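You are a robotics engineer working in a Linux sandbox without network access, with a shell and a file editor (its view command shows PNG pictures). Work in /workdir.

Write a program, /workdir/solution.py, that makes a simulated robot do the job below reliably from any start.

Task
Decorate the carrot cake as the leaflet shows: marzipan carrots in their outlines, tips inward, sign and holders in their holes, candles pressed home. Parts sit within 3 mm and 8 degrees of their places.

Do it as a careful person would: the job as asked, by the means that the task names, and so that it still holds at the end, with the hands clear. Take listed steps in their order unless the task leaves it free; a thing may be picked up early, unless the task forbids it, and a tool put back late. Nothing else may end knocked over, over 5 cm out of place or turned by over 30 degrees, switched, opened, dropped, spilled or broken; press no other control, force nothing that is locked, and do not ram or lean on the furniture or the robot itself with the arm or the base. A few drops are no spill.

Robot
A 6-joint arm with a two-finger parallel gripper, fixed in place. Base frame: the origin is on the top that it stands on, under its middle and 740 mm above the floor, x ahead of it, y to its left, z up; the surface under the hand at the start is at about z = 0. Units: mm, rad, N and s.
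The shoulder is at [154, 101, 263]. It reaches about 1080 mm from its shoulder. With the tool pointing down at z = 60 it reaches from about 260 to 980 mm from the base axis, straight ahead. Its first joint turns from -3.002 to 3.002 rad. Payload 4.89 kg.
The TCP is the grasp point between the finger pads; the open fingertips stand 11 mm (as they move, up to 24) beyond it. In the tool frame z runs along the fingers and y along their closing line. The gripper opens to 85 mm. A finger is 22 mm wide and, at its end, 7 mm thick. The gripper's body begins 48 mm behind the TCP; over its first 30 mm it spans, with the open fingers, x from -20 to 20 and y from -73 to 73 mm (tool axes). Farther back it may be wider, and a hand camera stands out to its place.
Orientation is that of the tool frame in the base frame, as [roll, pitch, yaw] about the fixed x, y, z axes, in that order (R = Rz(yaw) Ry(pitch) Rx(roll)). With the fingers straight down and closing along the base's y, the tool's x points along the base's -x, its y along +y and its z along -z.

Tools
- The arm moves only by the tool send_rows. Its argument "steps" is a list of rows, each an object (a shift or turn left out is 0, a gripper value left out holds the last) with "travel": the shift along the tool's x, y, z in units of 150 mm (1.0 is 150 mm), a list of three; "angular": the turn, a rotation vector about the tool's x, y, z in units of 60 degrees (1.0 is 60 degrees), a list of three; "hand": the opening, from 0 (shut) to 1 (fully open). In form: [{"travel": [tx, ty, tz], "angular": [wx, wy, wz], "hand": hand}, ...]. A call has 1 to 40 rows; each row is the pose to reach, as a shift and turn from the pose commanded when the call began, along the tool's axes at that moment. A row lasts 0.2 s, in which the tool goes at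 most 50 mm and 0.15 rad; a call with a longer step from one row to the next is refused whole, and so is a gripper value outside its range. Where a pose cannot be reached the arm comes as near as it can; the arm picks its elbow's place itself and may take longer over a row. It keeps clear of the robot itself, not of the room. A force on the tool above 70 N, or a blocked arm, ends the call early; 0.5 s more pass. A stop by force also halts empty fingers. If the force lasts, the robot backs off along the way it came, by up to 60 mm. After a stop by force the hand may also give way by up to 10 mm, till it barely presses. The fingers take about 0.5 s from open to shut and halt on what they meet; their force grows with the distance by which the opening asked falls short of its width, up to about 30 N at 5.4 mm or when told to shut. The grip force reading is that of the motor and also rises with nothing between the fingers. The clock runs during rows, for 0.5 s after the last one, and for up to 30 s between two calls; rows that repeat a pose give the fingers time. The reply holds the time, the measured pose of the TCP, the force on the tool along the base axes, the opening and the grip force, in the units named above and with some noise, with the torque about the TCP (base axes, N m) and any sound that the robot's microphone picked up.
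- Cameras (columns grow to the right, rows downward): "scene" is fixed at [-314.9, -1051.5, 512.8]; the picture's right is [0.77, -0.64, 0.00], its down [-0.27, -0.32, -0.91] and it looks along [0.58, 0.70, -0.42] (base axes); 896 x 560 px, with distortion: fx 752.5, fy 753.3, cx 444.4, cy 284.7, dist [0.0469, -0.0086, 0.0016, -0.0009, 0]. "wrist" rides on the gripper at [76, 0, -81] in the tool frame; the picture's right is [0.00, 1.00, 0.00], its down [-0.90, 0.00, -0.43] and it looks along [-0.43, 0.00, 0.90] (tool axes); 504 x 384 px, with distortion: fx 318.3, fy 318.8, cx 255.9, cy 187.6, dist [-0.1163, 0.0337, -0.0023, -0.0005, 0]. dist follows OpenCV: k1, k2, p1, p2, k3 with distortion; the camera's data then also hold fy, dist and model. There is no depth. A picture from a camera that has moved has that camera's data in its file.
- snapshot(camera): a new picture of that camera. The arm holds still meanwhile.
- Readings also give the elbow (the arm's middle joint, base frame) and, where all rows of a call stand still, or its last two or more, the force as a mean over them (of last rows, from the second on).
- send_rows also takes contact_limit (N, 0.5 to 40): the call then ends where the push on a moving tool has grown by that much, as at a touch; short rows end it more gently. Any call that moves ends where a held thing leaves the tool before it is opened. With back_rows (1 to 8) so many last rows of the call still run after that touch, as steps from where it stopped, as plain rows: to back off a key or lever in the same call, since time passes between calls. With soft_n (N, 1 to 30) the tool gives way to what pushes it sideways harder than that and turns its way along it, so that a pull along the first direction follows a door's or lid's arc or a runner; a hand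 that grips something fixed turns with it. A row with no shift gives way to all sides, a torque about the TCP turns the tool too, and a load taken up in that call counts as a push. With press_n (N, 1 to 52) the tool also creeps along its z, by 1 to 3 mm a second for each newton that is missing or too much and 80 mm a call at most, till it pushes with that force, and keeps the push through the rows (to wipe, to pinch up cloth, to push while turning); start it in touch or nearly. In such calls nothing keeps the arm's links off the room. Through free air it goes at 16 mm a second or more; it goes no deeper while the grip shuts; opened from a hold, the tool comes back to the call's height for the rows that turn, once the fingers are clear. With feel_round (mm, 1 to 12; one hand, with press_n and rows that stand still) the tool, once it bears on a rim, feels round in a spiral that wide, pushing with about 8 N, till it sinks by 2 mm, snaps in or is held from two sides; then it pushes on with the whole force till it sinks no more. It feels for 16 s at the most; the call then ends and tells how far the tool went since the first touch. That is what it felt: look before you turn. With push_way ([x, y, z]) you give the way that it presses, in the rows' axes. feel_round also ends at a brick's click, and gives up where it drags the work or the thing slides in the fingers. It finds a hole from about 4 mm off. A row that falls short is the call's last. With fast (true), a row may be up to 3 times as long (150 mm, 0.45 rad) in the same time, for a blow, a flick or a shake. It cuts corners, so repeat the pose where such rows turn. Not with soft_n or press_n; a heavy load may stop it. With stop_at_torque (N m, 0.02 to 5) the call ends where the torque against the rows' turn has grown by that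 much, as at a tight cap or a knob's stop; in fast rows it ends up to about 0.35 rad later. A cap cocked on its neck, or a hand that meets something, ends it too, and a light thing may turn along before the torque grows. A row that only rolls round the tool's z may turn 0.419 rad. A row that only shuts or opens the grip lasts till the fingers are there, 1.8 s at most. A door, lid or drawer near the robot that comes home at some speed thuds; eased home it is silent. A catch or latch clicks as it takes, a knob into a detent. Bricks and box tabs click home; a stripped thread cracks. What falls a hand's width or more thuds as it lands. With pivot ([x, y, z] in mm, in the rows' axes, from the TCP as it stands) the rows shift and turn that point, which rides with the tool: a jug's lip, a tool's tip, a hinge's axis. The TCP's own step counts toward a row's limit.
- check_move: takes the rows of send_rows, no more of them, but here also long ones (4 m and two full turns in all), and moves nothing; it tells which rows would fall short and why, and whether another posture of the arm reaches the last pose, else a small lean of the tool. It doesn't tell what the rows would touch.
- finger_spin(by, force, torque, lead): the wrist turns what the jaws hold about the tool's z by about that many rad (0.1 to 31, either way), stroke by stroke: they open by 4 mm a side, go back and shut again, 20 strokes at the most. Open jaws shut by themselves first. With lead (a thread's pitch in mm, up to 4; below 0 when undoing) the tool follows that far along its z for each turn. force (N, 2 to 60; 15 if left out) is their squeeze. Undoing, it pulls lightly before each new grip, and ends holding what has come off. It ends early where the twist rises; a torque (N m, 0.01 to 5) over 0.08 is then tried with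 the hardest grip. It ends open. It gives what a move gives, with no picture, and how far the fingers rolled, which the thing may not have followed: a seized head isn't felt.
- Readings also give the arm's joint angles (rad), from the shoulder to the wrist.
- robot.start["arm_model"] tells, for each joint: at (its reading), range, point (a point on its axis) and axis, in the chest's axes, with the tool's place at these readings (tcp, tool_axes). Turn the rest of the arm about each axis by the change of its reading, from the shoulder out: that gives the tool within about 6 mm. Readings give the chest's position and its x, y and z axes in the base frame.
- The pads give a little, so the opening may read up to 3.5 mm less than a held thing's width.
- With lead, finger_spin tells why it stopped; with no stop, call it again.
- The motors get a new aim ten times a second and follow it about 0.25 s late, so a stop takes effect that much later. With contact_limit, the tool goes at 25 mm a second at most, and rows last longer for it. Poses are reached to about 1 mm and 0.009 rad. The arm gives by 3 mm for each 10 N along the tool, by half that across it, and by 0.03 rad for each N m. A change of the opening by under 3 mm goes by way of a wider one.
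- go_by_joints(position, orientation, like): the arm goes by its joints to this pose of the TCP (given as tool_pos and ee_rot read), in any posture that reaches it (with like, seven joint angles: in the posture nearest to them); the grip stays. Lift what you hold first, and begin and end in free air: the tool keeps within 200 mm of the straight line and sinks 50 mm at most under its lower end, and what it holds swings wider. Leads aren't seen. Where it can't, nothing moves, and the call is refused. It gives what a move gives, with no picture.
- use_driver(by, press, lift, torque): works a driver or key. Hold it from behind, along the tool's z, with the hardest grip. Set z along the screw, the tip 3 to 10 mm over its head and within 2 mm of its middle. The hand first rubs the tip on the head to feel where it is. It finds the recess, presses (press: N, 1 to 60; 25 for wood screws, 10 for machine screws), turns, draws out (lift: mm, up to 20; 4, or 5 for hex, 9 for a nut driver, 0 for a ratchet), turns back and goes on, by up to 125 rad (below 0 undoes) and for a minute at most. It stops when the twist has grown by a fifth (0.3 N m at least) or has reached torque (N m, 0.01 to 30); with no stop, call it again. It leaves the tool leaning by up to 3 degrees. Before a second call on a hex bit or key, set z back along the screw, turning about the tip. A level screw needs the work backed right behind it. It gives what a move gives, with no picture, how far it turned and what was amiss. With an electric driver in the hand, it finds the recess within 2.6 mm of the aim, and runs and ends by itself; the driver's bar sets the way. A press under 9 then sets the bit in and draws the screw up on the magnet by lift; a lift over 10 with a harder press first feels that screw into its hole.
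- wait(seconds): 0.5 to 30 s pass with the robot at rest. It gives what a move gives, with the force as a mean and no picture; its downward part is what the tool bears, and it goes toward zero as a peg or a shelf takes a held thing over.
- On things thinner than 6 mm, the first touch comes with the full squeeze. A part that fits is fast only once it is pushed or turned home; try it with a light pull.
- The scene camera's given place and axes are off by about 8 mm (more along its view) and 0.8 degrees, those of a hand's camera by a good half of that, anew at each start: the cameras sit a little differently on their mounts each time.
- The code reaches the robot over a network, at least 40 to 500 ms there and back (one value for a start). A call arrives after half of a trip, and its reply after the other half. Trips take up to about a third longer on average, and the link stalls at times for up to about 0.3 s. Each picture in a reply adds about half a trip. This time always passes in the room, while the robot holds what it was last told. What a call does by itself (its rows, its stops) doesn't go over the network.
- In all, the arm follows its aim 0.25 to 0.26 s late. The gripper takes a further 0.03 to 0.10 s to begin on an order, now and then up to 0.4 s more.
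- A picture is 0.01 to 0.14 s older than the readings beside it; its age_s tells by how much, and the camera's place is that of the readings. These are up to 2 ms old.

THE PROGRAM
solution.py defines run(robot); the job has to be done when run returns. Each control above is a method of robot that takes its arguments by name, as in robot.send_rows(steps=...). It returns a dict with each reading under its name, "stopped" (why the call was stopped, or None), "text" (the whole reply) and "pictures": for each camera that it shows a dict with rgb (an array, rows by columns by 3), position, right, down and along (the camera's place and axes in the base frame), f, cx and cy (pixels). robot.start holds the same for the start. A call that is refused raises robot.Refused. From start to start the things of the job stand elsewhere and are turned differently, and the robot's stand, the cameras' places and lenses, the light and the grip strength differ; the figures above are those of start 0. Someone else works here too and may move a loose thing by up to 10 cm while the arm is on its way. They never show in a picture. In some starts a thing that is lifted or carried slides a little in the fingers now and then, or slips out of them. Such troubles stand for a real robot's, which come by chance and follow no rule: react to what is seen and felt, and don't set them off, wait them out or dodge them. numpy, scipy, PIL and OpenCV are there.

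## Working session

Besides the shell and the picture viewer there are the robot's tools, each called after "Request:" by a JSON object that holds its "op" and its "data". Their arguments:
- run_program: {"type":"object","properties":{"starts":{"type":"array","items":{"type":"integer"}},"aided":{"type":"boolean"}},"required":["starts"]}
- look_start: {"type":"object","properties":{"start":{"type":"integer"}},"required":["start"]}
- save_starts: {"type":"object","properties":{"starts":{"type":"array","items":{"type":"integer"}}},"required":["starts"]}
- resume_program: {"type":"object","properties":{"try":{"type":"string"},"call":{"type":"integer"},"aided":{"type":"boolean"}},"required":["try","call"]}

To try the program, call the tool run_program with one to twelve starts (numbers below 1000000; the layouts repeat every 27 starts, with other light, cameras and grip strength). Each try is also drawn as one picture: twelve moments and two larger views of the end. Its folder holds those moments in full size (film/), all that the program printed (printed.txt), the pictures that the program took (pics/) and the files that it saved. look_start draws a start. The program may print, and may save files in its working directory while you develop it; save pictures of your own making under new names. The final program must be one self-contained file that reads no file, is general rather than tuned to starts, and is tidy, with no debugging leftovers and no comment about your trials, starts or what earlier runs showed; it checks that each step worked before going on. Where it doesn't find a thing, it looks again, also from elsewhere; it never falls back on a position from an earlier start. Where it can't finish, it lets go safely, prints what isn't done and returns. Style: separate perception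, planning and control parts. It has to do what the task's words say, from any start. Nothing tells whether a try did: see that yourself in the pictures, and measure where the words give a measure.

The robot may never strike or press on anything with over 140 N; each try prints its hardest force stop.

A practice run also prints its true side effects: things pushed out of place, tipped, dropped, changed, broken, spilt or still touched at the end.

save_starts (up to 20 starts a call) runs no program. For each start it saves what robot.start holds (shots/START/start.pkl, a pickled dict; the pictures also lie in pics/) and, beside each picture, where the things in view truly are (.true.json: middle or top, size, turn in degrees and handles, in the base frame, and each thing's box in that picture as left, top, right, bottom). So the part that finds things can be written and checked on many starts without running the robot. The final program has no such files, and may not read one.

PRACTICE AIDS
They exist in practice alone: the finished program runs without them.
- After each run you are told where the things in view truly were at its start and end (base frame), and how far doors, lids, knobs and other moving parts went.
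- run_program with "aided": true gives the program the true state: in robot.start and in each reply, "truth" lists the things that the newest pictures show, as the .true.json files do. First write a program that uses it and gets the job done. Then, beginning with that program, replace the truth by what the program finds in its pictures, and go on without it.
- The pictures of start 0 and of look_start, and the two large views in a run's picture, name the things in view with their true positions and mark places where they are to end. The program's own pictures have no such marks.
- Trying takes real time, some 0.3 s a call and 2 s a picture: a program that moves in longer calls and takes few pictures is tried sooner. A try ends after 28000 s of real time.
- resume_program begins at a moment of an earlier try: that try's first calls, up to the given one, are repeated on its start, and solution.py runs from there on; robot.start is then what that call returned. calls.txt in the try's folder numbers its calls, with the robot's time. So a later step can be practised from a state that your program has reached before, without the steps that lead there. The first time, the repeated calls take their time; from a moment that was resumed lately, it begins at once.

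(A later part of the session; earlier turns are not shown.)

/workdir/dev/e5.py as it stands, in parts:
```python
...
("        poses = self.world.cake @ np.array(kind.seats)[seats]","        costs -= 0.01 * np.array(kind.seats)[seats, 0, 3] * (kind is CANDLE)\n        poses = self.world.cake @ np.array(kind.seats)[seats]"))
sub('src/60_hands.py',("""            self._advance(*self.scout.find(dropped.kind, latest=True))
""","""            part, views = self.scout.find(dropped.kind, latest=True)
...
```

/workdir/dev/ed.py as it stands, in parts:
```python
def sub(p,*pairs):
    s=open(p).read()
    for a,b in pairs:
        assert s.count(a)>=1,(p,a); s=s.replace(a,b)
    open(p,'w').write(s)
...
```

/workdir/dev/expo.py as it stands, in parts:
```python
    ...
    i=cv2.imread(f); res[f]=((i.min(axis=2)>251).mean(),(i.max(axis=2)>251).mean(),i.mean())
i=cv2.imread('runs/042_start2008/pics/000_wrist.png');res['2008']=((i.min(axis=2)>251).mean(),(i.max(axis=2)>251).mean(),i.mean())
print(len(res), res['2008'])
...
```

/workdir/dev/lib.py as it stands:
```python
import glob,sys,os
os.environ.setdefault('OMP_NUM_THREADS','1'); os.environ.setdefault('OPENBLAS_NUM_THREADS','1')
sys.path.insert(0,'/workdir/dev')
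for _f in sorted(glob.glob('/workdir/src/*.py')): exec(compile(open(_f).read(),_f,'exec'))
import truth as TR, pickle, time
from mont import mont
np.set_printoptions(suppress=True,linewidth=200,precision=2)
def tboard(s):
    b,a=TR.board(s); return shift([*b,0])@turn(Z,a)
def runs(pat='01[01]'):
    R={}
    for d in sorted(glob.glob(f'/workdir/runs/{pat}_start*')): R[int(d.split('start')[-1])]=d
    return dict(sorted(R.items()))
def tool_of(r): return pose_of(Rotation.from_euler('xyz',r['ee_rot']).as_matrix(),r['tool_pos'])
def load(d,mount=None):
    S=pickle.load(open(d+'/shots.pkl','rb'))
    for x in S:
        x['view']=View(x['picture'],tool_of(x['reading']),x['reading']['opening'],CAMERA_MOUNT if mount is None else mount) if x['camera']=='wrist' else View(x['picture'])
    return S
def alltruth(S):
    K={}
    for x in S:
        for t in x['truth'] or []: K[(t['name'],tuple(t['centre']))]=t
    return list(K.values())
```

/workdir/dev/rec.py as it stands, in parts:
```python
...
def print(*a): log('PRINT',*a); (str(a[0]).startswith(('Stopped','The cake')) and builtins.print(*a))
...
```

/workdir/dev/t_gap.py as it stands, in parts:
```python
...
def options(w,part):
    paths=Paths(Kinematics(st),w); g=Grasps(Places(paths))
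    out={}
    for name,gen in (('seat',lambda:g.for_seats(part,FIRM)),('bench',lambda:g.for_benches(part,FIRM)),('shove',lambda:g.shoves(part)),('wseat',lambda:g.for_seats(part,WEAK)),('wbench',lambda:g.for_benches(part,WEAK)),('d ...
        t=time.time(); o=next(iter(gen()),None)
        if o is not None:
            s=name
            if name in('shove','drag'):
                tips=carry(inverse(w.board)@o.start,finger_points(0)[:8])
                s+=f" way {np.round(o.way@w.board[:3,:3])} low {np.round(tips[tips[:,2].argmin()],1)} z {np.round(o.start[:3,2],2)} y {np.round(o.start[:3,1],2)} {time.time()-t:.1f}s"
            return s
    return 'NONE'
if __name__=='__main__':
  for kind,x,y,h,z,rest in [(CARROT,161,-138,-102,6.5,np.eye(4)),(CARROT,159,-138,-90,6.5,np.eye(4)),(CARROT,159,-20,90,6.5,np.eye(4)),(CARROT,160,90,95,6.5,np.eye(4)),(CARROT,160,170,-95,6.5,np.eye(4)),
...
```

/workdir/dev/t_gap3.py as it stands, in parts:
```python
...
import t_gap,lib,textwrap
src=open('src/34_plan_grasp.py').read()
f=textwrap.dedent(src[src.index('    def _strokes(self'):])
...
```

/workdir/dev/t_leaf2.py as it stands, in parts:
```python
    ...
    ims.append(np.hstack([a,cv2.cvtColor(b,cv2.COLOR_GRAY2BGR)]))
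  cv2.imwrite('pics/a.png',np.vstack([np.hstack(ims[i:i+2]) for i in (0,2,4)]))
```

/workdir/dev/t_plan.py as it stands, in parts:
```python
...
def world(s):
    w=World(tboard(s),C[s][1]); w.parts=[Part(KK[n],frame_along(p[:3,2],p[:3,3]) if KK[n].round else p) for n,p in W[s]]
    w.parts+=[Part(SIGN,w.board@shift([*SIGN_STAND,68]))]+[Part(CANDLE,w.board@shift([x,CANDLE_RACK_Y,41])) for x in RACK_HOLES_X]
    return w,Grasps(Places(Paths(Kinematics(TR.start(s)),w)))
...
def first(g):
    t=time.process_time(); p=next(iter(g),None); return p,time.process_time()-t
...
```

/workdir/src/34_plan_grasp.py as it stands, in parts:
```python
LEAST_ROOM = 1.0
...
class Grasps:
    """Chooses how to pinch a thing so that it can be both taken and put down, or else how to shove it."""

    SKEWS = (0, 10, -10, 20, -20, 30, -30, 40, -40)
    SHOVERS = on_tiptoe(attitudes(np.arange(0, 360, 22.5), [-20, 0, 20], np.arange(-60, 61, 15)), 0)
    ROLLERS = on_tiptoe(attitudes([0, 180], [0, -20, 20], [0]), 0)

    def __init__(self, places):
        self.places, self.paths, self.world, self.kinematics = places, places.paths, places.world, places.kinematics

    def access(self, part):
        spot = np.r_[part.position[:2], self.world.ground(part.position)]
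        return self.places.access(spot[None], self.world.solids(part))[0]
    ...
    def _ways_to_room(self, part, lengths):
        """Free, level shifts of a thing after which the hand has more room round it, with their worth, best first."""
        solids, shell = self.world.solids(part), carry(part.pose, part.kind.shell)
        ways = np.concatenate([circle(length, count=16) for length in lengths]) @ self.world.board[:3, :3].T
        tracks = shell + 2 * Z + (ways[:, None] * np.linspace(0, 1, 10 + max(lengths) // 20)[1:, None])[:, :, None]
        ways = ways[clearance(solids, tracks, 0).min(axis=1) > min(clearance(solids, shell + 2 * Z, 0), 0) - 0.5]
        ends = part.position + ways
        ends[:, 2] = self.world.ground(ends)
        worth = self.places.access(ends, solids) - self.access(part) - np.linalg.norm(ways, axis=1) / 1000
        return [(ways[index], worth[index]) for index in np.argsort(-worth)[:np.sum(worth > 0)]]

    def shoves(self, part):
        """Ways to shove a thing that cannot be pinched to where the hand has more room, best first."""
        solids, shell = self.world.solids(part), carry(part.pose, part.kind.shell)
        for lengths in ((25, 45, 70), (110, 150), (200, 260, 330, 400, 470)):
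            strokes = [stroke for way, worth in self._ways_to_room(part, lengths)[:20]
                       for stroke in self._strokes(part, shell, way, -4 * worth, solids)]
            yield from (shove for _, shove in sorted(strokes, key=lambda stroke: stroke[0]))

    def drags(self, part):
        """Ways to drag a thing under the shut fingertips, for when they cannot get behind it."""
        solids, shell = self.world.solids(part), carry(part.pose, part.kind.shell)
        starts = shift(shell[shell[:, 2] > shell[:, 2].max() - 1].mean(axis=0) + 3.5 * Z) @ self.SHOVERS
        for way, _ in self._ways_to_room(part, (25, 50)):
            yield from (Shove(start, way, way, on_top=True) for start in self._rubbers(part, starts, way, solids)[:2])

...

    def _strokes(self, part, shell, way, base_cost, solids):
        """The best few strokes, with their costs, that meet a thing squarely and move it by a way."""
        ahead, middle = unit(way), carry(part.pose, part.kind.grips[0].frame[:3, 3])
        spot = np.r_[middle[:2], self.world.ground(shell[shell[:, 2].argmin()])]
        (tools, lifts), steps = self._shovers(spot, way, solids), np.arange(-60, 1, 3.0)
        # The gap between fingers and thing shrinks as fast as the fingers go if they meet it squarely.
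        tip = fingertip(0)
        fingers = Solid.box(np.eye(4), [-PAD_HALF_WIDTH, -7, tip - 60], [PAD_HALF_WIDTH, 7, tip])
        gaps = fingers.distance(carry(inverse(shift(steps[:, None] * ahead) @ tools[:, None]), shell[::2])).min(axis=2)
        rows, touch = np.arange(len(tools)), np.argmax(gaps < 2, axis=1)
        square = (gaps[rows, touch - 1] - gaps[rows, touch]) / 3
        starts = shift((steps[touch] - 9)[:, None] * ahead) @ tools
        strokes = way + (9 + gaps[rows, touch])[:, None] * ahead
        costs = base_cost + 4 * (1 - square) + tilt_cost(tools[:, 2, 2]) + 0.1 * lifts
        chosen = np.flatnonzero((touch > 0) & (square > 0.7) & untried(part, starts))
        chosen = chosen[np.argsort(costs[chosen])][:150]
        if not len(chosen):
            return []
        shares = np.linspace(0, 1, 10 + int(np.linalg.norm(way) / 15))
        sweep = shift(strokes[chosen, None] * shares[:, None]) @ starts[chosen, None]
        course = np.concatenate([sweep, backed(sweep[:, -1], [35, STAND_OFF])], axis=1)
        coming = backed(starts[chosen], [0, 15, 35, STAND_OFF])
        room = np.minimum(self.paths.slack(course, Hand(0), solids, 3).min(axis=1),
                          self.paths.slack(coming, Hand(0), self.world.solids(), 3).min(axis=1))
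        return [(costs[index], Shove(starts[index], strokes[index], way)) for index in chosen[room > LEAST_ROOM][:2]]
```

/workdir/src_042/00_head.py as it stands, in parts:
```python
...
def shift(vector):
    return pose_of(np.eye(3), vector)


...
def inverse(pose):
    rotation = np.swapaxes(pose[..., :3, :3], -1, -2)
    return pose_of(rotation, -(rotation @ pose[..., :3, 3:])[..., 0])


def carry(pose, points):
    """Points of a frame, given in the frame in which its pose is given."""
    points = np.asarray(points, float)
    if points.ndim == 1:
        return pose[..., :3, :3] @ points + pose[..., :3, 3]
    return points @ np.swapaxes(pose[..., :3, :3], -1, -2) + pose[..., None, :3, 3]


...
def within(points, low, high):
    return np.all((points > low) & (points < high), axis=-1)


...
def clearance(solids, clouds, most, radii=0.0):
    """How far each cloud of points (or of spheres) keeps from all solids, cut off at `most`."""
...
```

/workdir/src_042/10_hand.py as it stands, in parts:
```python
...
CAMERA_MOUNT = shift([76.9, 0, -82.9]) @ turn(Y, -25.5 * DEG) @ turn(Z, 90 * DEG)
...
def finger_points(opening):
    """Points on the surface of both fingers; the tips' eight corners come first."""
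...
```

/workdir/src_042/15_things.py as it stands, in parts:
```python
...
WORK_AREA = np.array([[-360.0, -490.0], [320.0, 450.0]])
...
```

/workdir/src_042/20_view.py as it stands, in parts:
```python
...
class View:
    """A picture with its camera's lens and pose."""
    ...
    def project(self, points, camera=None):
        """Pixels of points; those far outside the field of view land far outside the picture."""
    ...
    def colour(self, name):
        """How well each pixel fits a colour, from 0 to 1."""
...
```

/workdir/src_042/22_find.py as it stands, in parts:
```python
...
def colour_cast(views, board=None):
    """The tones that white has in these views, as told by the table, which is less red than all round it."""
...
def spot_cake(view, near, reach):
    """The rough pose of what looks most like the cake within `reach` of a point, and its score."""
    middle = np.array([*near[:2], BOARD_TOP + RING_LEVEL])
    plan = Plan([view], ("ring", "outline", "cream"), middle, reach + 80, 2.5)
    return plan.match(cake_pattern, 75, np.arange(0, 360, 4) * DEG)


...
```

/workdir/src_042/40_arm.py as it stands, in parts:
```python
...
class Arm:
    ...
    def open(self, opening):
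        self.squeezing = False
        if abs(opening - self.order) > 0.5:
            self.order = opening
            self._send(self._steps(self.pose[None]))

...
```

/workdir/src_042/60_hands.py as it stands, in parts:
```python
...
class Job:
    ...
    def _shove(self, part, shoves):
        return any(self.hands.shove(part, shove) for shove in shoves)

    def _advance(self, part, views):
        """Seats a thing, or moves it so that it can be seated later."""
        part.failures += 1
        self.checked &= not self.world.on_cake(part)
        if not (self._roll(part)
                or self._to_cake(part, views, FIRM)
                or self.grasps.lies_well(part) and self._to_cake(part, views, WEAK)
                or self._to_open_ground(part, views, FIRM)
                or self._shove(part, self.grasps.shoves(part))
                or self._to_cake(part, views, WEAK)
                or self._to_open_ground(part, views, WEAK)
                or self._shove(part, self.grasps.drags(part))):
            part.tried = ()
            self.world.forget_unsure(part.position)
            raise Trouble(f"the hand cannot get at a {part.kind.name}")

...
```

```bash
cd /workdir && cat > dev/e2.py <<'E'
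from ed import *
sub('src/34_plan_grasp.py',
("""    def shoves(self, part):
        \"\"\"Ways to shove a thing that cannot be pinched to where the hand has more room, best first.\"\"\"
""","""    def shoves(self, part, last_resort=False):
        \"\"\"Ways to shove a thing that cannot be pinched to where the hand has more room, best first.

        The last resort are long strokes, as along a groove, that need not meet the thing squarely.
        \"\"\"
"""),
("""        for lengths in ((25, 45, 70), (110, 150), (200, 260, 330, 400, 470)):
""","""        for lengths in self.SHOVE_LENGTHS if last_resort else self.SHOVE_LENGTHS[:2]:
"""),
("self._strokes(part, shell, way, -4 * worth, solids)]","self._strokes(part, shell, way, -4 * worth, 0.2 if last_resort else 0.7, solids)]"),
("""    SHOVERS = on_tiptoe""","""    SHOVE_LENGTHS = ((25, 45, 70), (110, 150), (200, 260), (330, 400, 470))
    SHOVERS = on_tiptoe"""),
("def _strokes(self, part, shell, way, base_cost, solids):","def _strokes(self, part, shell, way, base_cost, least_square, solids):"),
("that meet a thing squarely and move it by a way","that meet a thing squarely enough and move it by a way"),
("""        starts = shift((steps[touch] - 9)[:, None] * ahead) @ tools
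        strokes = way + (9 + gaps[rows, touch])[:, None] * ahead
""","""        close = shift((steps[touch] - 9)[:, None] * ahead) @ tools
        room = clearance(part.kind.solids, carry(inverse(part.pose) @ close, finger_points(0)), 2)
        run_ups = np.where(room > LEAST_ROOM, 9, 22)
        starts = shift((steps[touch] - run_ups)[:, None] * ahead) @ tools
        strokes = way + (run_ups + gaps[rows, touch])[:, None] * ahead
"""),
("(square > 0.7)","(square > least_square)"),
("""        return [(ways[index], worth[index]) for index""","""        worth *= within(carry(inverse(self.world.room), ends)[:, :2], WORK_AREA[0] + 60, WORK_AREA[1] - 60)
        return [(ways[index], worth[index]) for index"""))
sub('src/60_hands.py',
("""                or self._shove(part, self.grasps.drags(part))):""","""                or self._shove(part, self.grasps.drags(part))
                or self._shove(part, self.grasps.shoves(part, last_resort=True))):"""))
E
./py dev/e2.py; sed -i "s/('drag',lambda:g.drags(part)))/('drag',lambda:g.drags(part)),('last',lambda:g.shoves(part,True)))/; s/if name in('shove','drag')/if name in('shove','drag','last')/" dev/t_gap.py; ./py dev/t_gap.py
```

```text
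carrot 161 -138 -102 -3.6 last way [  -0. -150.    0.] low [ 156.8 -125.2   11. ] z [ 0.31  0.14 -0.94] y [0.86 0.37 0.34] 0.8s 2.1s
carrot 159 -138 -90 -0.6 shove way [  -0. -150.    0.] low [ 167.  -124.4   11.2] z [-0.01  0.34 -0.94] y [-0.02  0.94  0.34] 0.7s 0.7s
carrot 159 -20 90 -0.5 last way [  -0. -260.    0.] low [167.   10.6  11.2] z [-0.01  0.34 -0.94] y [-0.02  0.94  0.34] 0.7s 1.0s
carrot 160 90 95 -1.0 last way [  -0. -400.    0.] low [145.2 136.   12.2] z [ 0.24  0.25 -0.94] y [-0.65 -0.68 -0.34] 1.2s 1.5s
carrot 160 170 -95 -1.1 last way [  0. 200.   0.] low [144.6 136.2  11.2] z [ 0.13  0.32 -0.94] y [0.34 0.87 0.34] 0.4s 0.7s
holder 160 -100 90 -0.8 last way [  -0. -200.    0.] low [154.6 -82.5   8. ] z [ 0.34  0.01 -0.94] y [0.94 0.02 0.34] 1.1s 1.8s
holder 162 20 -90 -2.6 last way [  -0. -330.    0.] low [154.5  55.5   8. ] z [ 0.33 -0.25 -0.91] y [0.94 0.02 0.34] 0.9s 1.5s
holder 159 130 -90 0.1 last way [  -0. -400.    0.] low [156.4 144.1  11.2] z [ 0.2   0.37 -0.91] y [-0.86 -0.37 -0.34] 1.3s 1.8s
candle 158 -100 90 2.1 last way [  -0. -200.    0.] low [153.5 -63.    8. ] z [ 0.33  0.26 -0.91] y [0.94 0.02 0.34] 0.8s 1.5s
candle 162 0 90 -0.3 NONE 1.2s
candle 155 100 90 1.0 NONE 2.0s
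```

```bash
cd /workdir && sed -i 's/ + 0.1 \* lifts/ + 0.25 * lifts/' src/34_plan_grasp.py && cat runs/042_start2008/pics/006_wrist.json | tr -d ' \n' | cut -c1-600; echo; cat > dev/ex.py <<'E'
from lib import *
import json
def views_of(run,a=1,b=None):
    V=[]
    for f in sorted(glob.glob(f'/workdir/runs/{run}/pics/*_wrist.png'))[a:b]:
        j=json.load(open(f[:-3]+'json')); j['rgb']=cv2.imread(f)[...,::-1].copy()
        v=View(j); tool=v.camera@inverse(CAMERA_MOUNT)
        V.append(View(j,tool,85.,CAMERA_MOUNT))
    return V
if __name__=='__main__':
    V=views_of('042_start2008'); board=shift([312,-370,0])
    cast=colour_cast([V[0]],board); print(cast,[colour_cast([v],board) for v in V[1::3]])
    rows=[]
    for i in (6,9,12,15):
        v=V[i]; v.cast=cast
        c=v.project(np.array([140,-344,75.])); x,y=np.clip(c-[110,100],0,[504-220,384-200]).astype(int)
        s=np.s_[y:y+200,x:x+220]
        row=[v.rgb[s][...,::-1].astype(np.uint8)]+[np.repeat((255*v.colour(n)[s])[...,None],3,2).astype(np.uint8) for n in('ring','outline','cream')]
        rows.append(np.hstack(row))
        print(i,[np.round(a[:3,3]) if np.ndim(a) else round(a,3) for a in spot_cake(v,np.array([252,-370,40]),280)],[np.round(a[:3,3]) if np.ndim(a) else round(a,3) for a in spot_cake(v,np.array([140,-344,40]),15)])
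    cv2.imwrite('pics/a.png',cv2.resize(np.vstack(rows),None,fx=1.6,fy=1.6,interpolation=cv2.INTER_NEAREST))
E
./py dev/ex.py
```

```text
{"position":[190.6,-399.3,385.9],"right":[-0.343,0.9394,0.0005],"down":[0.8484,0.3095,0.4295],"along":[0.4033,0.1478,-0.9031],"f":318.3,"cx":255.9,"cy":187.6,"fy":318.8,"dist":[-0.1163,0.0337,-0.0023,-0.0005,0],"model":"radial","age_s":0.045}

[ 0.04 -0.11] [array([ 0.02, -0.05]), array([ 0.02, -0.05]), array([ 0.04, -0.12]), array([ 0.04, -0.1 ]), array([ 0.04, -0.1 ])]
6 [array([ 292., -358.,   79.]), 0.105] [array([ 160., -359.,   79.]), 0.041]
9 [array([ 282., -248.,   79.]), 0.086] [array([ 160., -349.,   79.]), 0.035]
12 [array([ 450., -250.,   79.]), 0.073] [array([ 138., -342.,   79.]), 0.021]
15 [array([ 240., -450.,   79.]), 0.055] [array([ 160., -359.,   79.]), 0.033]
```

View /workdir/pics/a.png

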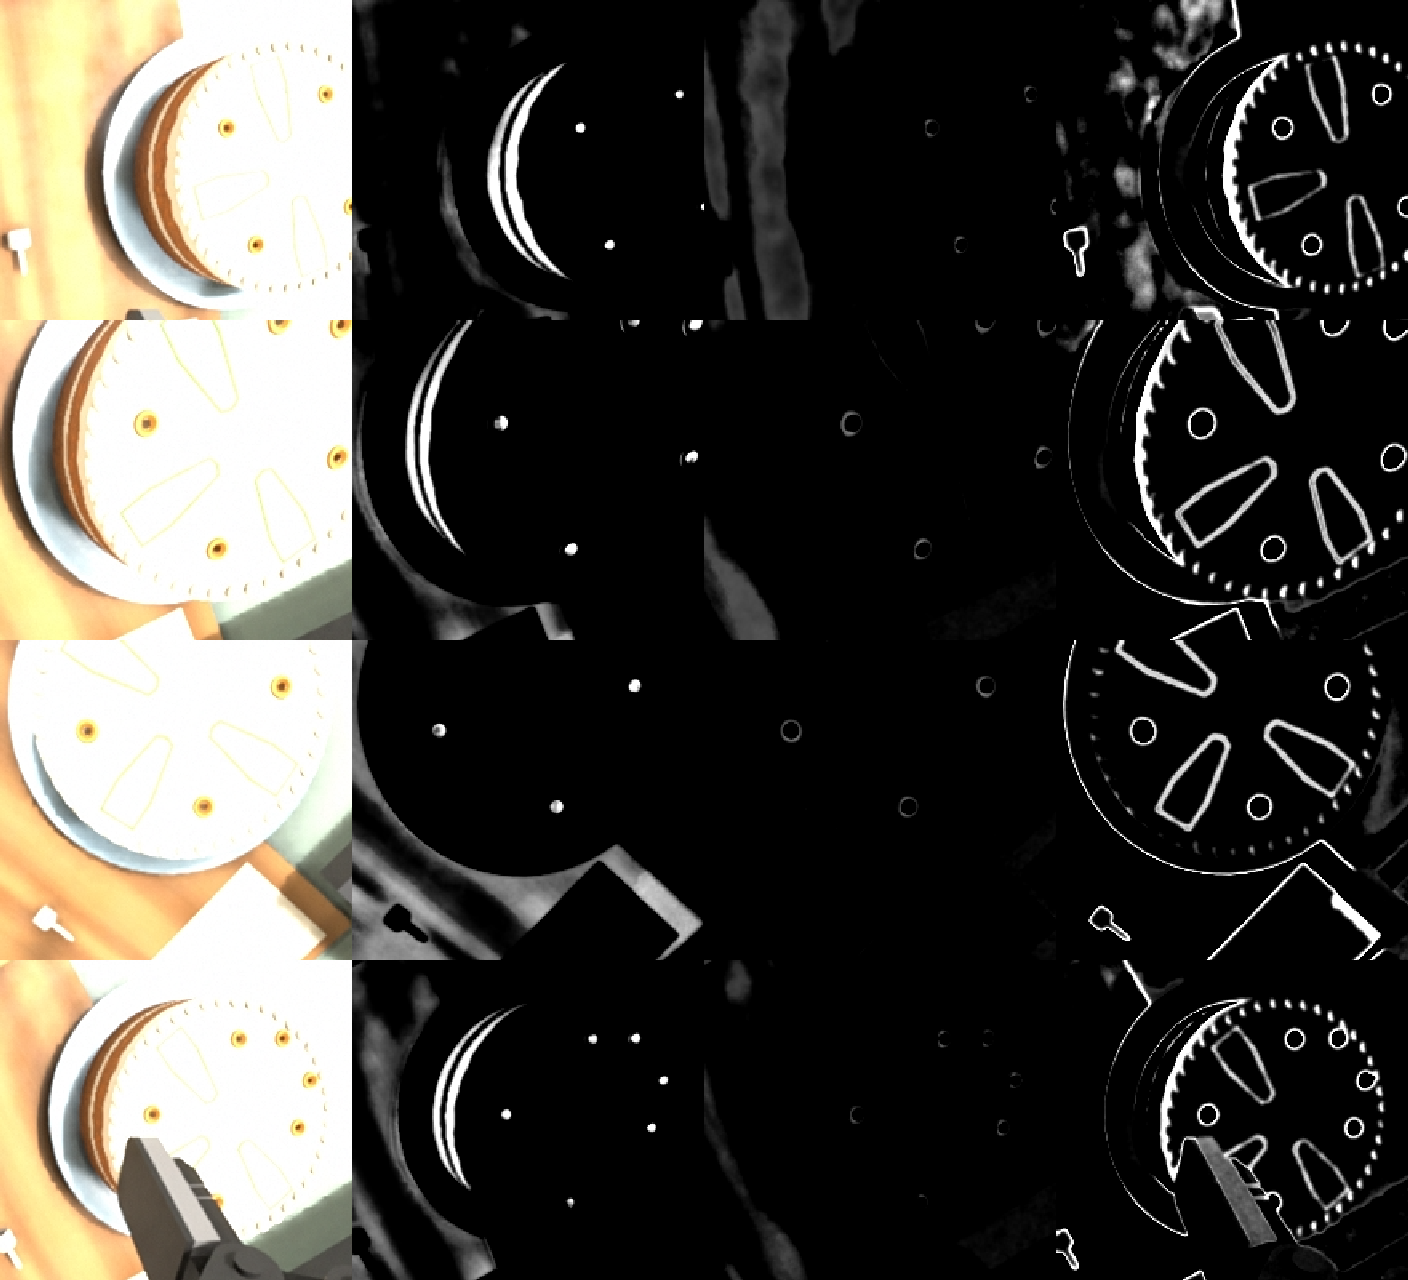

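```bash
cd /workdir && cat > dev/ex2.py <<'E'
from ex import *
V=views_of('042_start2008')
def line(v,p,n=14,d=(1,0)):
    x,y=np.round(p).astype(int)
    return ' '.join('%d,%d,%d'%tuple(v.rgb[y+i*d[1],x+i*d[0]]) for i in range(-n,n+1))
v=V[9]; c=v.project(np.array([140,-344,75.])); x,y=np.clip(c-[110,100],0,[504-220,384-200]).astype(int)
print('ring',line(v,[x+146/1.6,y+(423-320)/1.6],10))
print('outl',line(v,[x+258/1.6,y+(500-320)/1.6],5))
print('carrot',line(V[2],[(947-706)/.7,90/.7],16))
print('holder',line(V[3],[(1332-1059)/.7,79/.7],16))
print('wood',line(V[2],[(1000-706)/.7,30/.7],6,(5,0)))
W=views_of('042_start2003',1,60)
ims=[w.rgb[...,::-1].astype(np.uint8) for w in (W[1],W[3],W[8],W[40],V[2],V[15])]
cv2.imwrite('pics/a.png',np.vstack([np.hstack(ims[:3]),np.hstack(ims[3:])]))
E
./py dev/ex2.py; grep -v "^$" src/24_parts.py
```

```text
ring 255,255,251 255,255,236 235,204,154 230,196,118 255,253,160 255,254,157 255,251,159 240,204,129 176,133,79 159,119,77 151,113,73 150,104,59 185,124,67 248,170,97 247,168,78 239,179,78 255,226,132 255,253,189 255,255,232 255,255,250 254,254,253
outl 255,255,255 254,254,254 255,255,255 255,255,252 255,255,244 252,255,218 230,238,186 255,255,224 255,255,244 255,255,253 254,255,253
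carrot 215,164,120 206,156,116 191,144,107 181,135,100 176,125,91 177,111,74 179,90,43 213,101,40 247,124,48 254,136,47 255,154,52 255,169,58 255,184,63 255,197,70 255,208,77 255,223,91 255,231,99 255,240,108 255,247,116 254,251,122 255,254,126 255,255,130 254,254,124 255,255,120 255,251,112 254,239,99 252,224,96 251,211,107 252,205,128 255,208,145 255,211,152 255,218,158 253,221,158
holder 253,192,138 252,189,137 247,186,137 220,163,119 195,144,105 183,137,101 168,126,93 144,107,78 126,93,66 128,96,69 158,125,97 174,139,112 210,177,150 247,223,198 255,255,238 255,255,249 255,255,254 255,255,255 255,255,255 255,254,254 253,254,254 255,255,255 255,255,255 255,254,255 255,254,255 255,254,253 255,255,249 255,255,233 246,220,183 252,217,171 250,213,164 254,219,168 254,224,171
wood 255,255,191 255,255,202 255,255,210 255,255,217 255,255,222 255,254,224 255,255,221 255,255,215 254,254,214 254,253,208 255,255,210 255,255,215 254,254,211
def silhouette(view, kind, pose, spacing=2.5):
    """Points round a thing's outline in a view, with their outward normals and their pieces' numbers."""
    hulls, found = [], []
    for _, points in kind.pieces:
        pixels = view.project(carry(pose, points))
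        ring = cv2.convexHull(pixels.astype(np.float32), returnPoints=False)[:, 0]
        ring = np.r_[ring, ring[0]]
        edges = np.diff(pixels[ring], axis=0)
        run = np.r_[0, np.cumsum(np.linalg.norm(edges, axis=1))]
        count = int(np.clip(run[-1] / spacing, 6, 90))
        stops = (np.arange(count) + 0.5) * run[-1] / count
        edge = np.clip(np.searchsorted(run, stops) - 1, 0, len(edges) - 1)
        share = ((stops - run[edge]) / np.maximum(np.diff(run)[edge], 1e-9))[:, None]
        outward = unit(edges)[:, ::-1] * [1, -1]
        hulls.append((outward, dot(outward, pixels[ring[:-1]])))
        found.append(((1 - share) * points[ring[edge]] + share * points[ring[edge + 1]], outward[edge]))
    points, normals = map(np.concatenate, zip(*found))
    piece = np.repeat(np.arange(len(found)), [len(some) for some, _ in found])
    beyond, outer = view.project(carry(pose, points)) + normals, np.ones(len(points), bool)
    for number, (outward, offsets) in enumerate(hulls):
        outer &= (piece == number) | ((beyond @ outward.T - offsets).max(axis=1) > 0.5)
    return points[outer], normals[outer], piece[outer]
def edge_marks(view, kind, pose, reach, world=None):
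    """Where a thing's outline shows, up to `reach` px from where it should, and how well each point fits."""
    points, normals, piece = silhouette(view, kind, pose)
    placed = carry(pose, points)
    pixels = view.project(placed)
    seen = view.read(view.clear, pixels) > 0.9
    if world is not None:
        seen &= world.in_sight(view.eye, placed + 0.7 * Z, world.near(kind, pose[:3, 3], 20)[:1])
    points, normals, piece, pixels = points[seen], normals[seen], piece[seen], pixels[seen]
    if not len(points):
        return Marks(view, points, pixels, normals), np.zeros(0)
    steps = np.arange(-reach - 3, reach + 3.1, 0.5)
    lines = pixels[:, None] + normals[:, None] * steps[:, None]
    rgb, own = view.read(view.rgb, lines), np.zeros(lines.shape[:2])
    colours = np.array([colour for colour, _ in kind.pieces])[piece]
    for colour in set(colours):
        own[colours == colour] = view.read(view.colour(colour), lines[colours == colour])
    own = ndimage.uniform_filter1d(own, 5, axis=1)
    drop = np.clip(own[:, 2:-10] - own[:, 10:-2], 0, 1)
    change = np.linalg.norm(rgb[:, 8:-4] - rgb[:, 4:-8], axis=-1) / (rgb[:, 6:-6].mean(axis=-1) + 30)
    strength, offsets = np.sqrt(change) * (drop + 0.15), steps[6:-6]
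    best = (strength * np.exp(-0.5 * (offsets / (1.5 * reach)) ** 2)).argmax(axis=1)
    near = np.abs(np.arange(len(offsets)) - best[:, None]) <= 3
    peak = np.maximum(change - 0.6 * (change * near).max(axis=1, keepdims=True), 0) * near
    offset = peak @ offsets / np.maximum(peak.sum(axis=1), 1e-9)
    rows = np.arange(len(best))
    certainty = ramp(change[rows, best], 0.02, 0.1) * (0.25 + 0.75 * ramp(drop[rows, best], 0.05, 0.45))
    marks = Marks(view, points, pixels + normals * offset[:, None], normals, certainty)
    return marks, certainty * np.exp(-0.5 * (offset / 0.8) ** 2)
def agreement(views, kind, pose, world=None):
    """How well each point of a thing's outline that is in sight fits the views, from 0 to 1."""
    return np.concatenate([edge_marks(view, kind, pose, 2, world)[1] for view in views])
def fit_part(views, kind, belief, world=None, reaches=(4, 3, 2, 1.5, 1)):
    """The pose near a believed one at which a thing's outline fits the views, and its score from 0 to 1."""
    pose = belief.pose
    for reach in reaches:
        found = [edge_marks(view, kind, pose, max(reach * view.scale(pose[:3, 3]), 1.5), world)[0] for view in views]
        pose = adjust(pose, [marks for marks in found if len(marks.points)], belief, 0.4 * reach)
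    fits = agreement(views, kind, pose, world)
    return pose, fits.sum() / max(len(fits), 25)
def peaks(view, kind, world):
    """Rays through the middles of patches that have a kind's colour and lie in the work area, off the leaflet."""
    scale = view.focal[0] / max(view.eye[2] - 20, 100)
    patch = cv2.GaussianBlur(view.colour(kind.colour) * view.clear, (0, 0), 3.5 * scale)
    size = 2 * int(7 * scale) + 1
    highest = patch == cv2.dilate(patch, np.ones((size, size), np.uint8))
    rows, columns = np.nonzero(highest & (patch > 0.22) & (patch > cv2.blur(patch, (4 * size, 4 * size)) + 0.13))
    if not len(rows):
        return np.zeros((0, 3))
    pixels = np.c_[columns, rows][np.argsort(-patch[rows, columns])]
    spots = view.on_level(pixels, 10)
    printed = world.leaflet.distance(np.linspace(spots, view.eye, 40)).min(axis=0) < -7
    return view.rays(pixels)[within(carry(inverse(world.room), spots)[:, :2], *WORK_AREA) & ~printed]
def guesses(views, kind, world, eye, ray):
    """For each way of lying, the pose on a ray that covers most of the kind's colours."""
    line = eye + ray * ((np.arange(min(eye[2] - 40, 130), 0, -1.5) - eye[2]) / min(ray[2], -0.2))[:, None]
    above = line[:, 2] - world.ground(line)
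    cores = [(colour, 0.5 * (points + points.mean(axis=0))[::3]) for colour, points in kind.pieces]
    spins = turn(Z, np.arange(24) * 15 * DEG)
    for rest in kind.rests + kind.leans:
        height = kind.height(rest[2, :3])
        reached = np.flatnonzero(above < height)
        if not len(reached) or above[reached[0]] < height - 12:
            continue
        poses = (shift(line[reached[0]]) @ spins @ rest)[:, None] @ shift(kind.middles)
        poses = poses.reshape(-1, 4, 4)
        cover = np.mean([view.read(view.colour(colour), view.project(carry(poses, core))).mean(axis=1)
                         for view in views for colour, core in cores], axis=0)
        if cover.max() > 0.3:
            yield poses[cover.argmax()]
@dataclass
class Bearing(Belief):
    """A belief that also holds that a thing bears on some solids: with both its halves, if both are near them."""
    halves: list = ()
    solids: list = ()
    def rows(self, pose):
        rows = [super().rows(pose)]
        gaps = [clearance(self.solids, carry(pose, half)[:, None], 9) for half in self.halves]
        for half, some in zip(self.halves, gaps):
            if some.min() < max(min(map(min, gaps)), 0) + 3:
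                point = half[some.argmin()]
                normal = unit(clearance(self.solids, carry(pose, point + 0.1 * np.eye(3))[:, None], 10) - some.min())
                rows.append((np.r_[normal, np.cross(point, normal)][None] / 0.4, [some.min() / 0.4]))
        return tuple(map(np.concatenate, zip(*rows)))
def settled(views, kind, pose, score, world):
    """A fit made to agree with how things lie: bearing on something, and in a level rest if nearly so."""
    solids = [solid for solid in world.fixtures() if solid.distance(pose[:3, 3]) < 70]
    if abs(clearance(solids, carry(pose, kind.shell), 9)) > 6:
        return pose, score
    belief = Bearing(pose, [3, 3, 3, 0.2, 0.2, 0.2], halves=kind.halves, solids=solids)
    pose, score = fit_part(views, kind, belief, world, (1.5, 1))
    for rest in kind.rests:
        up = pose[:3, :3] @ rest[2, :3]
        if kind.round and abs(rest[2, 2]) < 0.5:
            up = unit(np.cross(pose[:3, 2], np.cross(Z, pose[:3, 2])))
        tilt = angle_between(up, Z)
        flat = pose_of(turn(unit(np.cross(up, Z)), tilt)[:3, :3] @ pose[:3, :3], pose[:3, 3])
        flat[2, 3] = world.ground(pose[:3, 3]) + kind.height(rest[2, :3])
        near = tilt < (14 if kind.round else 25) * DEG and abs(flat[2, 3] - pose[2, 3]) < 3
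        if near and clearance(solids, carry(flat, kind.points), 1) > -1.5:
            flat, flat_score = fit_part(views, kind, Belief(flat, [3, 3, 0.6, 0.003, 0.003, 0.2]), world, (1.5, 1))
            if flat_score > score - 0.15:
                pose, score = flat, flat_score + 0.035 * (rest is kind.rests[0])
    return shift(-clearance(solids, carry(pose, kind.shell), 3) * Z) @ pose, score
def right_way_up(views, pose, world):
    """The best of a carrot's fits all round its axis, about which its outline changes little."""
    rolls = pose @ turn(unit([1, 0, CARROT_TAPER]), np.arange(6) * 60 * DEG)
    fits = [fit_part(views, CARROT, Belief(rolled, [2, 2, 2, 0.15, 0.15, 0.15]), world, (2, 1.5)) for rolled in rolls]
    return max((settled(views, CARROT, *fit, world) for fit in fits), key=lambda fit: fit[1])[0]
def stick_shown(view, pose, ends):
    """How plainly a thin stick stands out from what is on both sides of it."""
    points = carry(pose, np.linspace(*ends, 8))
    across = normals_in(view, points, unit(points[-1] - points[0])) * view.scale(points[0])
    pixels = view.project(points) + across * np.arange(-4, 4.1, 0.5)[:, None, None]
    rgb = view.read(view.rgb, pixels)
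    middle, sides = rgb[5:-5], np.stack([rgb[:-10], rgb[10:]])
    ridge = np.linalg.norm(middle - sides, axis=-1).min(axis=0) / (sides.mean(axis=(0, -1)) + 30)
    return np.mean(np.minimum(ridge, 0.4) * view.read(view.clear, pixels).min(axis=0), axis=1).max()
def lettering_shown(view, pose):
    """How well a view bears out that the sign's lettering is on its -x face, from -1 to 1."""
    facing = unit(view.eye - pose[:3, 3]) @ pose[:3, 0]
    pixels = view.project(carry(pose, grid([2 * np.sign(facing)], np.arange(-20, 20), np.arange(-12, 12))))
    red, green = view.read(view.rgb, pixels).reshape(40, 24, 3)[..., :2].transpose(2, 0, 1)
    detail = np.abs(green - cv2.GaussianBlur(green, (0, 0), 2)).mean() / (red.mean() + 10)
    return -facing * (2 * ramp(detail, 0.015, 0.05) - 1) * view.read(view.clear, pixels).min()
def right_way_round(views, kind, pose):
    """Of the poses in which a thing has the same outline, the one that its sticks and lettering bear out."""
    def evidence(option):
        sticks = sum(stick_shown(view, option, ends) for view in views for ends in kind.sticks)
        return sticks + sum(lettering_shown(view, option) for view in views if kind is SIGN)
    options = [pose, *(pose @ flip for flip in kind.flips)]
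    return max((option for option in options if option[2, 2] > -0.9 or not kind.flips), key=evidence)
SLIDES = grid(np.arange(-9, 9.1, 0.75), np.arange(-9, 9.1, 1.5), np.arange(-20, 21, 2.5) * DEG)
FINE_SLIDES = grid(np.arange(-10, 10.1, 0.5), np.arange(-10, 10.1, 0.5), np.arange(-21, 21.1, 0.75) * DEG)
def contrast(view, pixels, normals):
    """How much the colour changes across some pixels, for its brightness."""
    inside, outside = view.read(view.rgb, pixels - 1.5 * normals), view.read(view.rgb, pixels + 1.5 * normals)
    return np.linalg.norm(inside - outside, axis=-1) / ((inside + outside).mean(axis=-1) / 2 + 30)
def ends_shown(view, kind, held, options):
    """How well a view shows the ends of a held thing, for each of some poses near the believed one."""
    points, normals, _ = silhouette(view, kind, view.tool @ held, 1.5)
    ends = (np.abs(normals[:, 1]) > 0.4) & (np.abs(carry(held, points)[:, 1]) < view.opening / 2 + 0.5)
    if not ends.any():
        return np.zeros(len(options))
    pixels, normals = view.project(carry(view.tool @ options, points[ends])), normals[ends]
    edges = ramp(contrast(view, pixels, normals), 0.03, 0.35)
    if kind is not HOLDER:
        own = cv2.dilate(view.colour(kind.colour), np.ones((7, 3)))
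        edges *= (0.4 + 0.6 * view.read(own, pixels - 5 * normals)) * (1 - view.read(own, pixels + 6 * normals))
    return edges.mean(axis=1)
def corners_shown(view, held, options):
    """The same for the sign seen edge on: its pink ends at two corners, and changes its shade at the nearest one."""
    points = grid([0], [-35, 35], [-18, 18])
    placed = carry(view.tool @ held, points)
    rows, nearest = view.project(placed)[:, 1], np.linalg.norm(placed - view.eye, axis=1).argmin()
    pixels = view.project(carry(view.tool @ options, points[[rows.argmin(), rows.argmax(), nearest]]))
    pink = cv2.GaussianBlur(ramp(view.colour("pink"), 0.03, 0.2), (0, 0), 1.2)
    normals = np.array([[0, -1], [0, 1], [0, 1]])
    pixels = np.minimum(pixels, view.size - 1)
    behind, beyond = view.read(pink, pixels - 2.6 * normals), view.read(pink, pixels + 1.4 * normals)
    ends = np.maximum(behind - beyond, 0)[:, :2].sum(axis=1)
    crease = np.tanh(contrast(view, pixels, normals) / 0.25) * view.read(pink, pixels - 4 * normals) * beyond
    return (ends + crease[:, 2]) / 2
def held_as_seen(view, kind, held):
    """A held thing's pose in the tool's frame: as believed, unless a view shows that it has slid between the pads."""
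    edge_on = kind is SIGN and abs(held[1, 0]) > 0.9
    if kind is SIGN and not edge_on and abs(unit(carry(inverse(view.tool @ held), view.eye))[0]) < 0.4:
        return held     # seen at such a slant, its face mirrors what is beyond it
    slides, pivot = FINE_SLIDES if edge_on else SLIDES, shift((fingertip(view.opening) - 6) * Z)
    options = shift(slides[:, :2] @ [X, Z]) @ pivot @ turn(Y, slides[:, 2]) @ inverse(pivot) @ held
    sizes = np.linalg.norm(slides / [3.5, 3.5, 9 * DEG], axis=1)
    scores = corners_shown(view, held, options) if edge_on else ends_shown(view, kind, held, options)
    scores -= 0.03 * sizes ** 2
    lead = scores.max() - scores[sizes < 0.55].max()
    return options[scores.argmax()] if lead > (0.15 if kind is HOLDER else 0.08) else held
def ring_shown(view, cake, hole):
    """The share of the ring round a hole in the cake that a view shows."""
    pixels = view.project(carry(cake, hole + lathe((3.5, 0.5), (5, 0.5))))
    return view.read(view.colour("ring") * view.clear, pixels).mean()
def colour_shown(view, kind, pose):
    """The share of a thing's upper end that a view shows in its colour."""
    end = kind.shell[kind.shell[:, 2] > kind.shell[:, 2].max() - 25] * [0.5, 0.5, 1]
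    return view.read(view.colour(kind.colour) * view.clear, view.project(carry(pose, end))).mean()
def upright_frame(kind, pose):
    """The pose of a round thing with its y axis level, if it lies; any other pose as it is."""
    return frame_along(pose[:3, 2], pose[:3, 3]) if kind.round and abs(pose[2, 2]) < 0.95 else pose
def nearest_spin(kind, pose, earlier):
    """The pose of a round thing turned about its axis as it was earlier; any other pose as it is."""
    relative = inverse(pose) @ earlier
    return pose @ turn(Z, kind.round * np.arctan2(relative[1, 0] - relative[0, 1], relative[0, 0] + relative[1, 1]))
def spot_parts(views, kind, world, near=None, reach=np.inf):
    """Loose things of a kind that some views show, as poses and scores, best first."""
    found = [fit_part(views, kind, Belief(pose, [2, 2, 3, 0.06, 0.06, 0.06]), world, (6, 4, 2.5, 1.5, 1))
             for pose in world.sockets(kind) if near is None or gap(pose[:3, 3], near) < reach]
    found = [(pose, score + 0.2) for pose, score in found if score > 0.3]
    for view in views:
        for ray in peaks(view, kind, world):
            if near is not None and np.linalg.norm(np.cross(near - view.eye, ray)) > reach:
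                continue
            line = view.eye + ray * np.arange(60, 600, 2.0)[:, None]
            if any(score > 0.55 and clearance(kind.solids, carry(inverse(pose), line), 2) < 1
                   for pose, score in found):
                continue
            fits = [fit_part(views, kind, Belief(guess, [4, 4, 3, 0.25, 0.25, 0.25]), None, (4, 2.5, 1.5))
                    for guess in guesses(views, kind, world, view.eye, ray)]
            fits = [fit_part(views, kind, Belief(pose, [3, 3, 3, 0.2, 0.2, 0.2]), world, (1.5, 1))
                    for pose, score in sorted(fits, key=lambda fit: -fit[1])[:3] if score > 0.25]
            fits = [settled(views, kind, *fit, world) for fit in fits]
            fits = [fit for fit in fits if abs(clearance(world.fixtures(), carry(fit[0], kind.points), 9)) < 4]
            if fits:
                found.append(max(fits, key=lambda fit: fit[1]))
    distinct = []
    for pose, score in sorted(found, key=lambda fit: -fit[1]):
        if all(gap(pose[:3, 3], other[:3, 3]) > 11 for other, _ in distinct):
            distinct.append((right_way_round(views, kind, pose), score))
    return distinct
```

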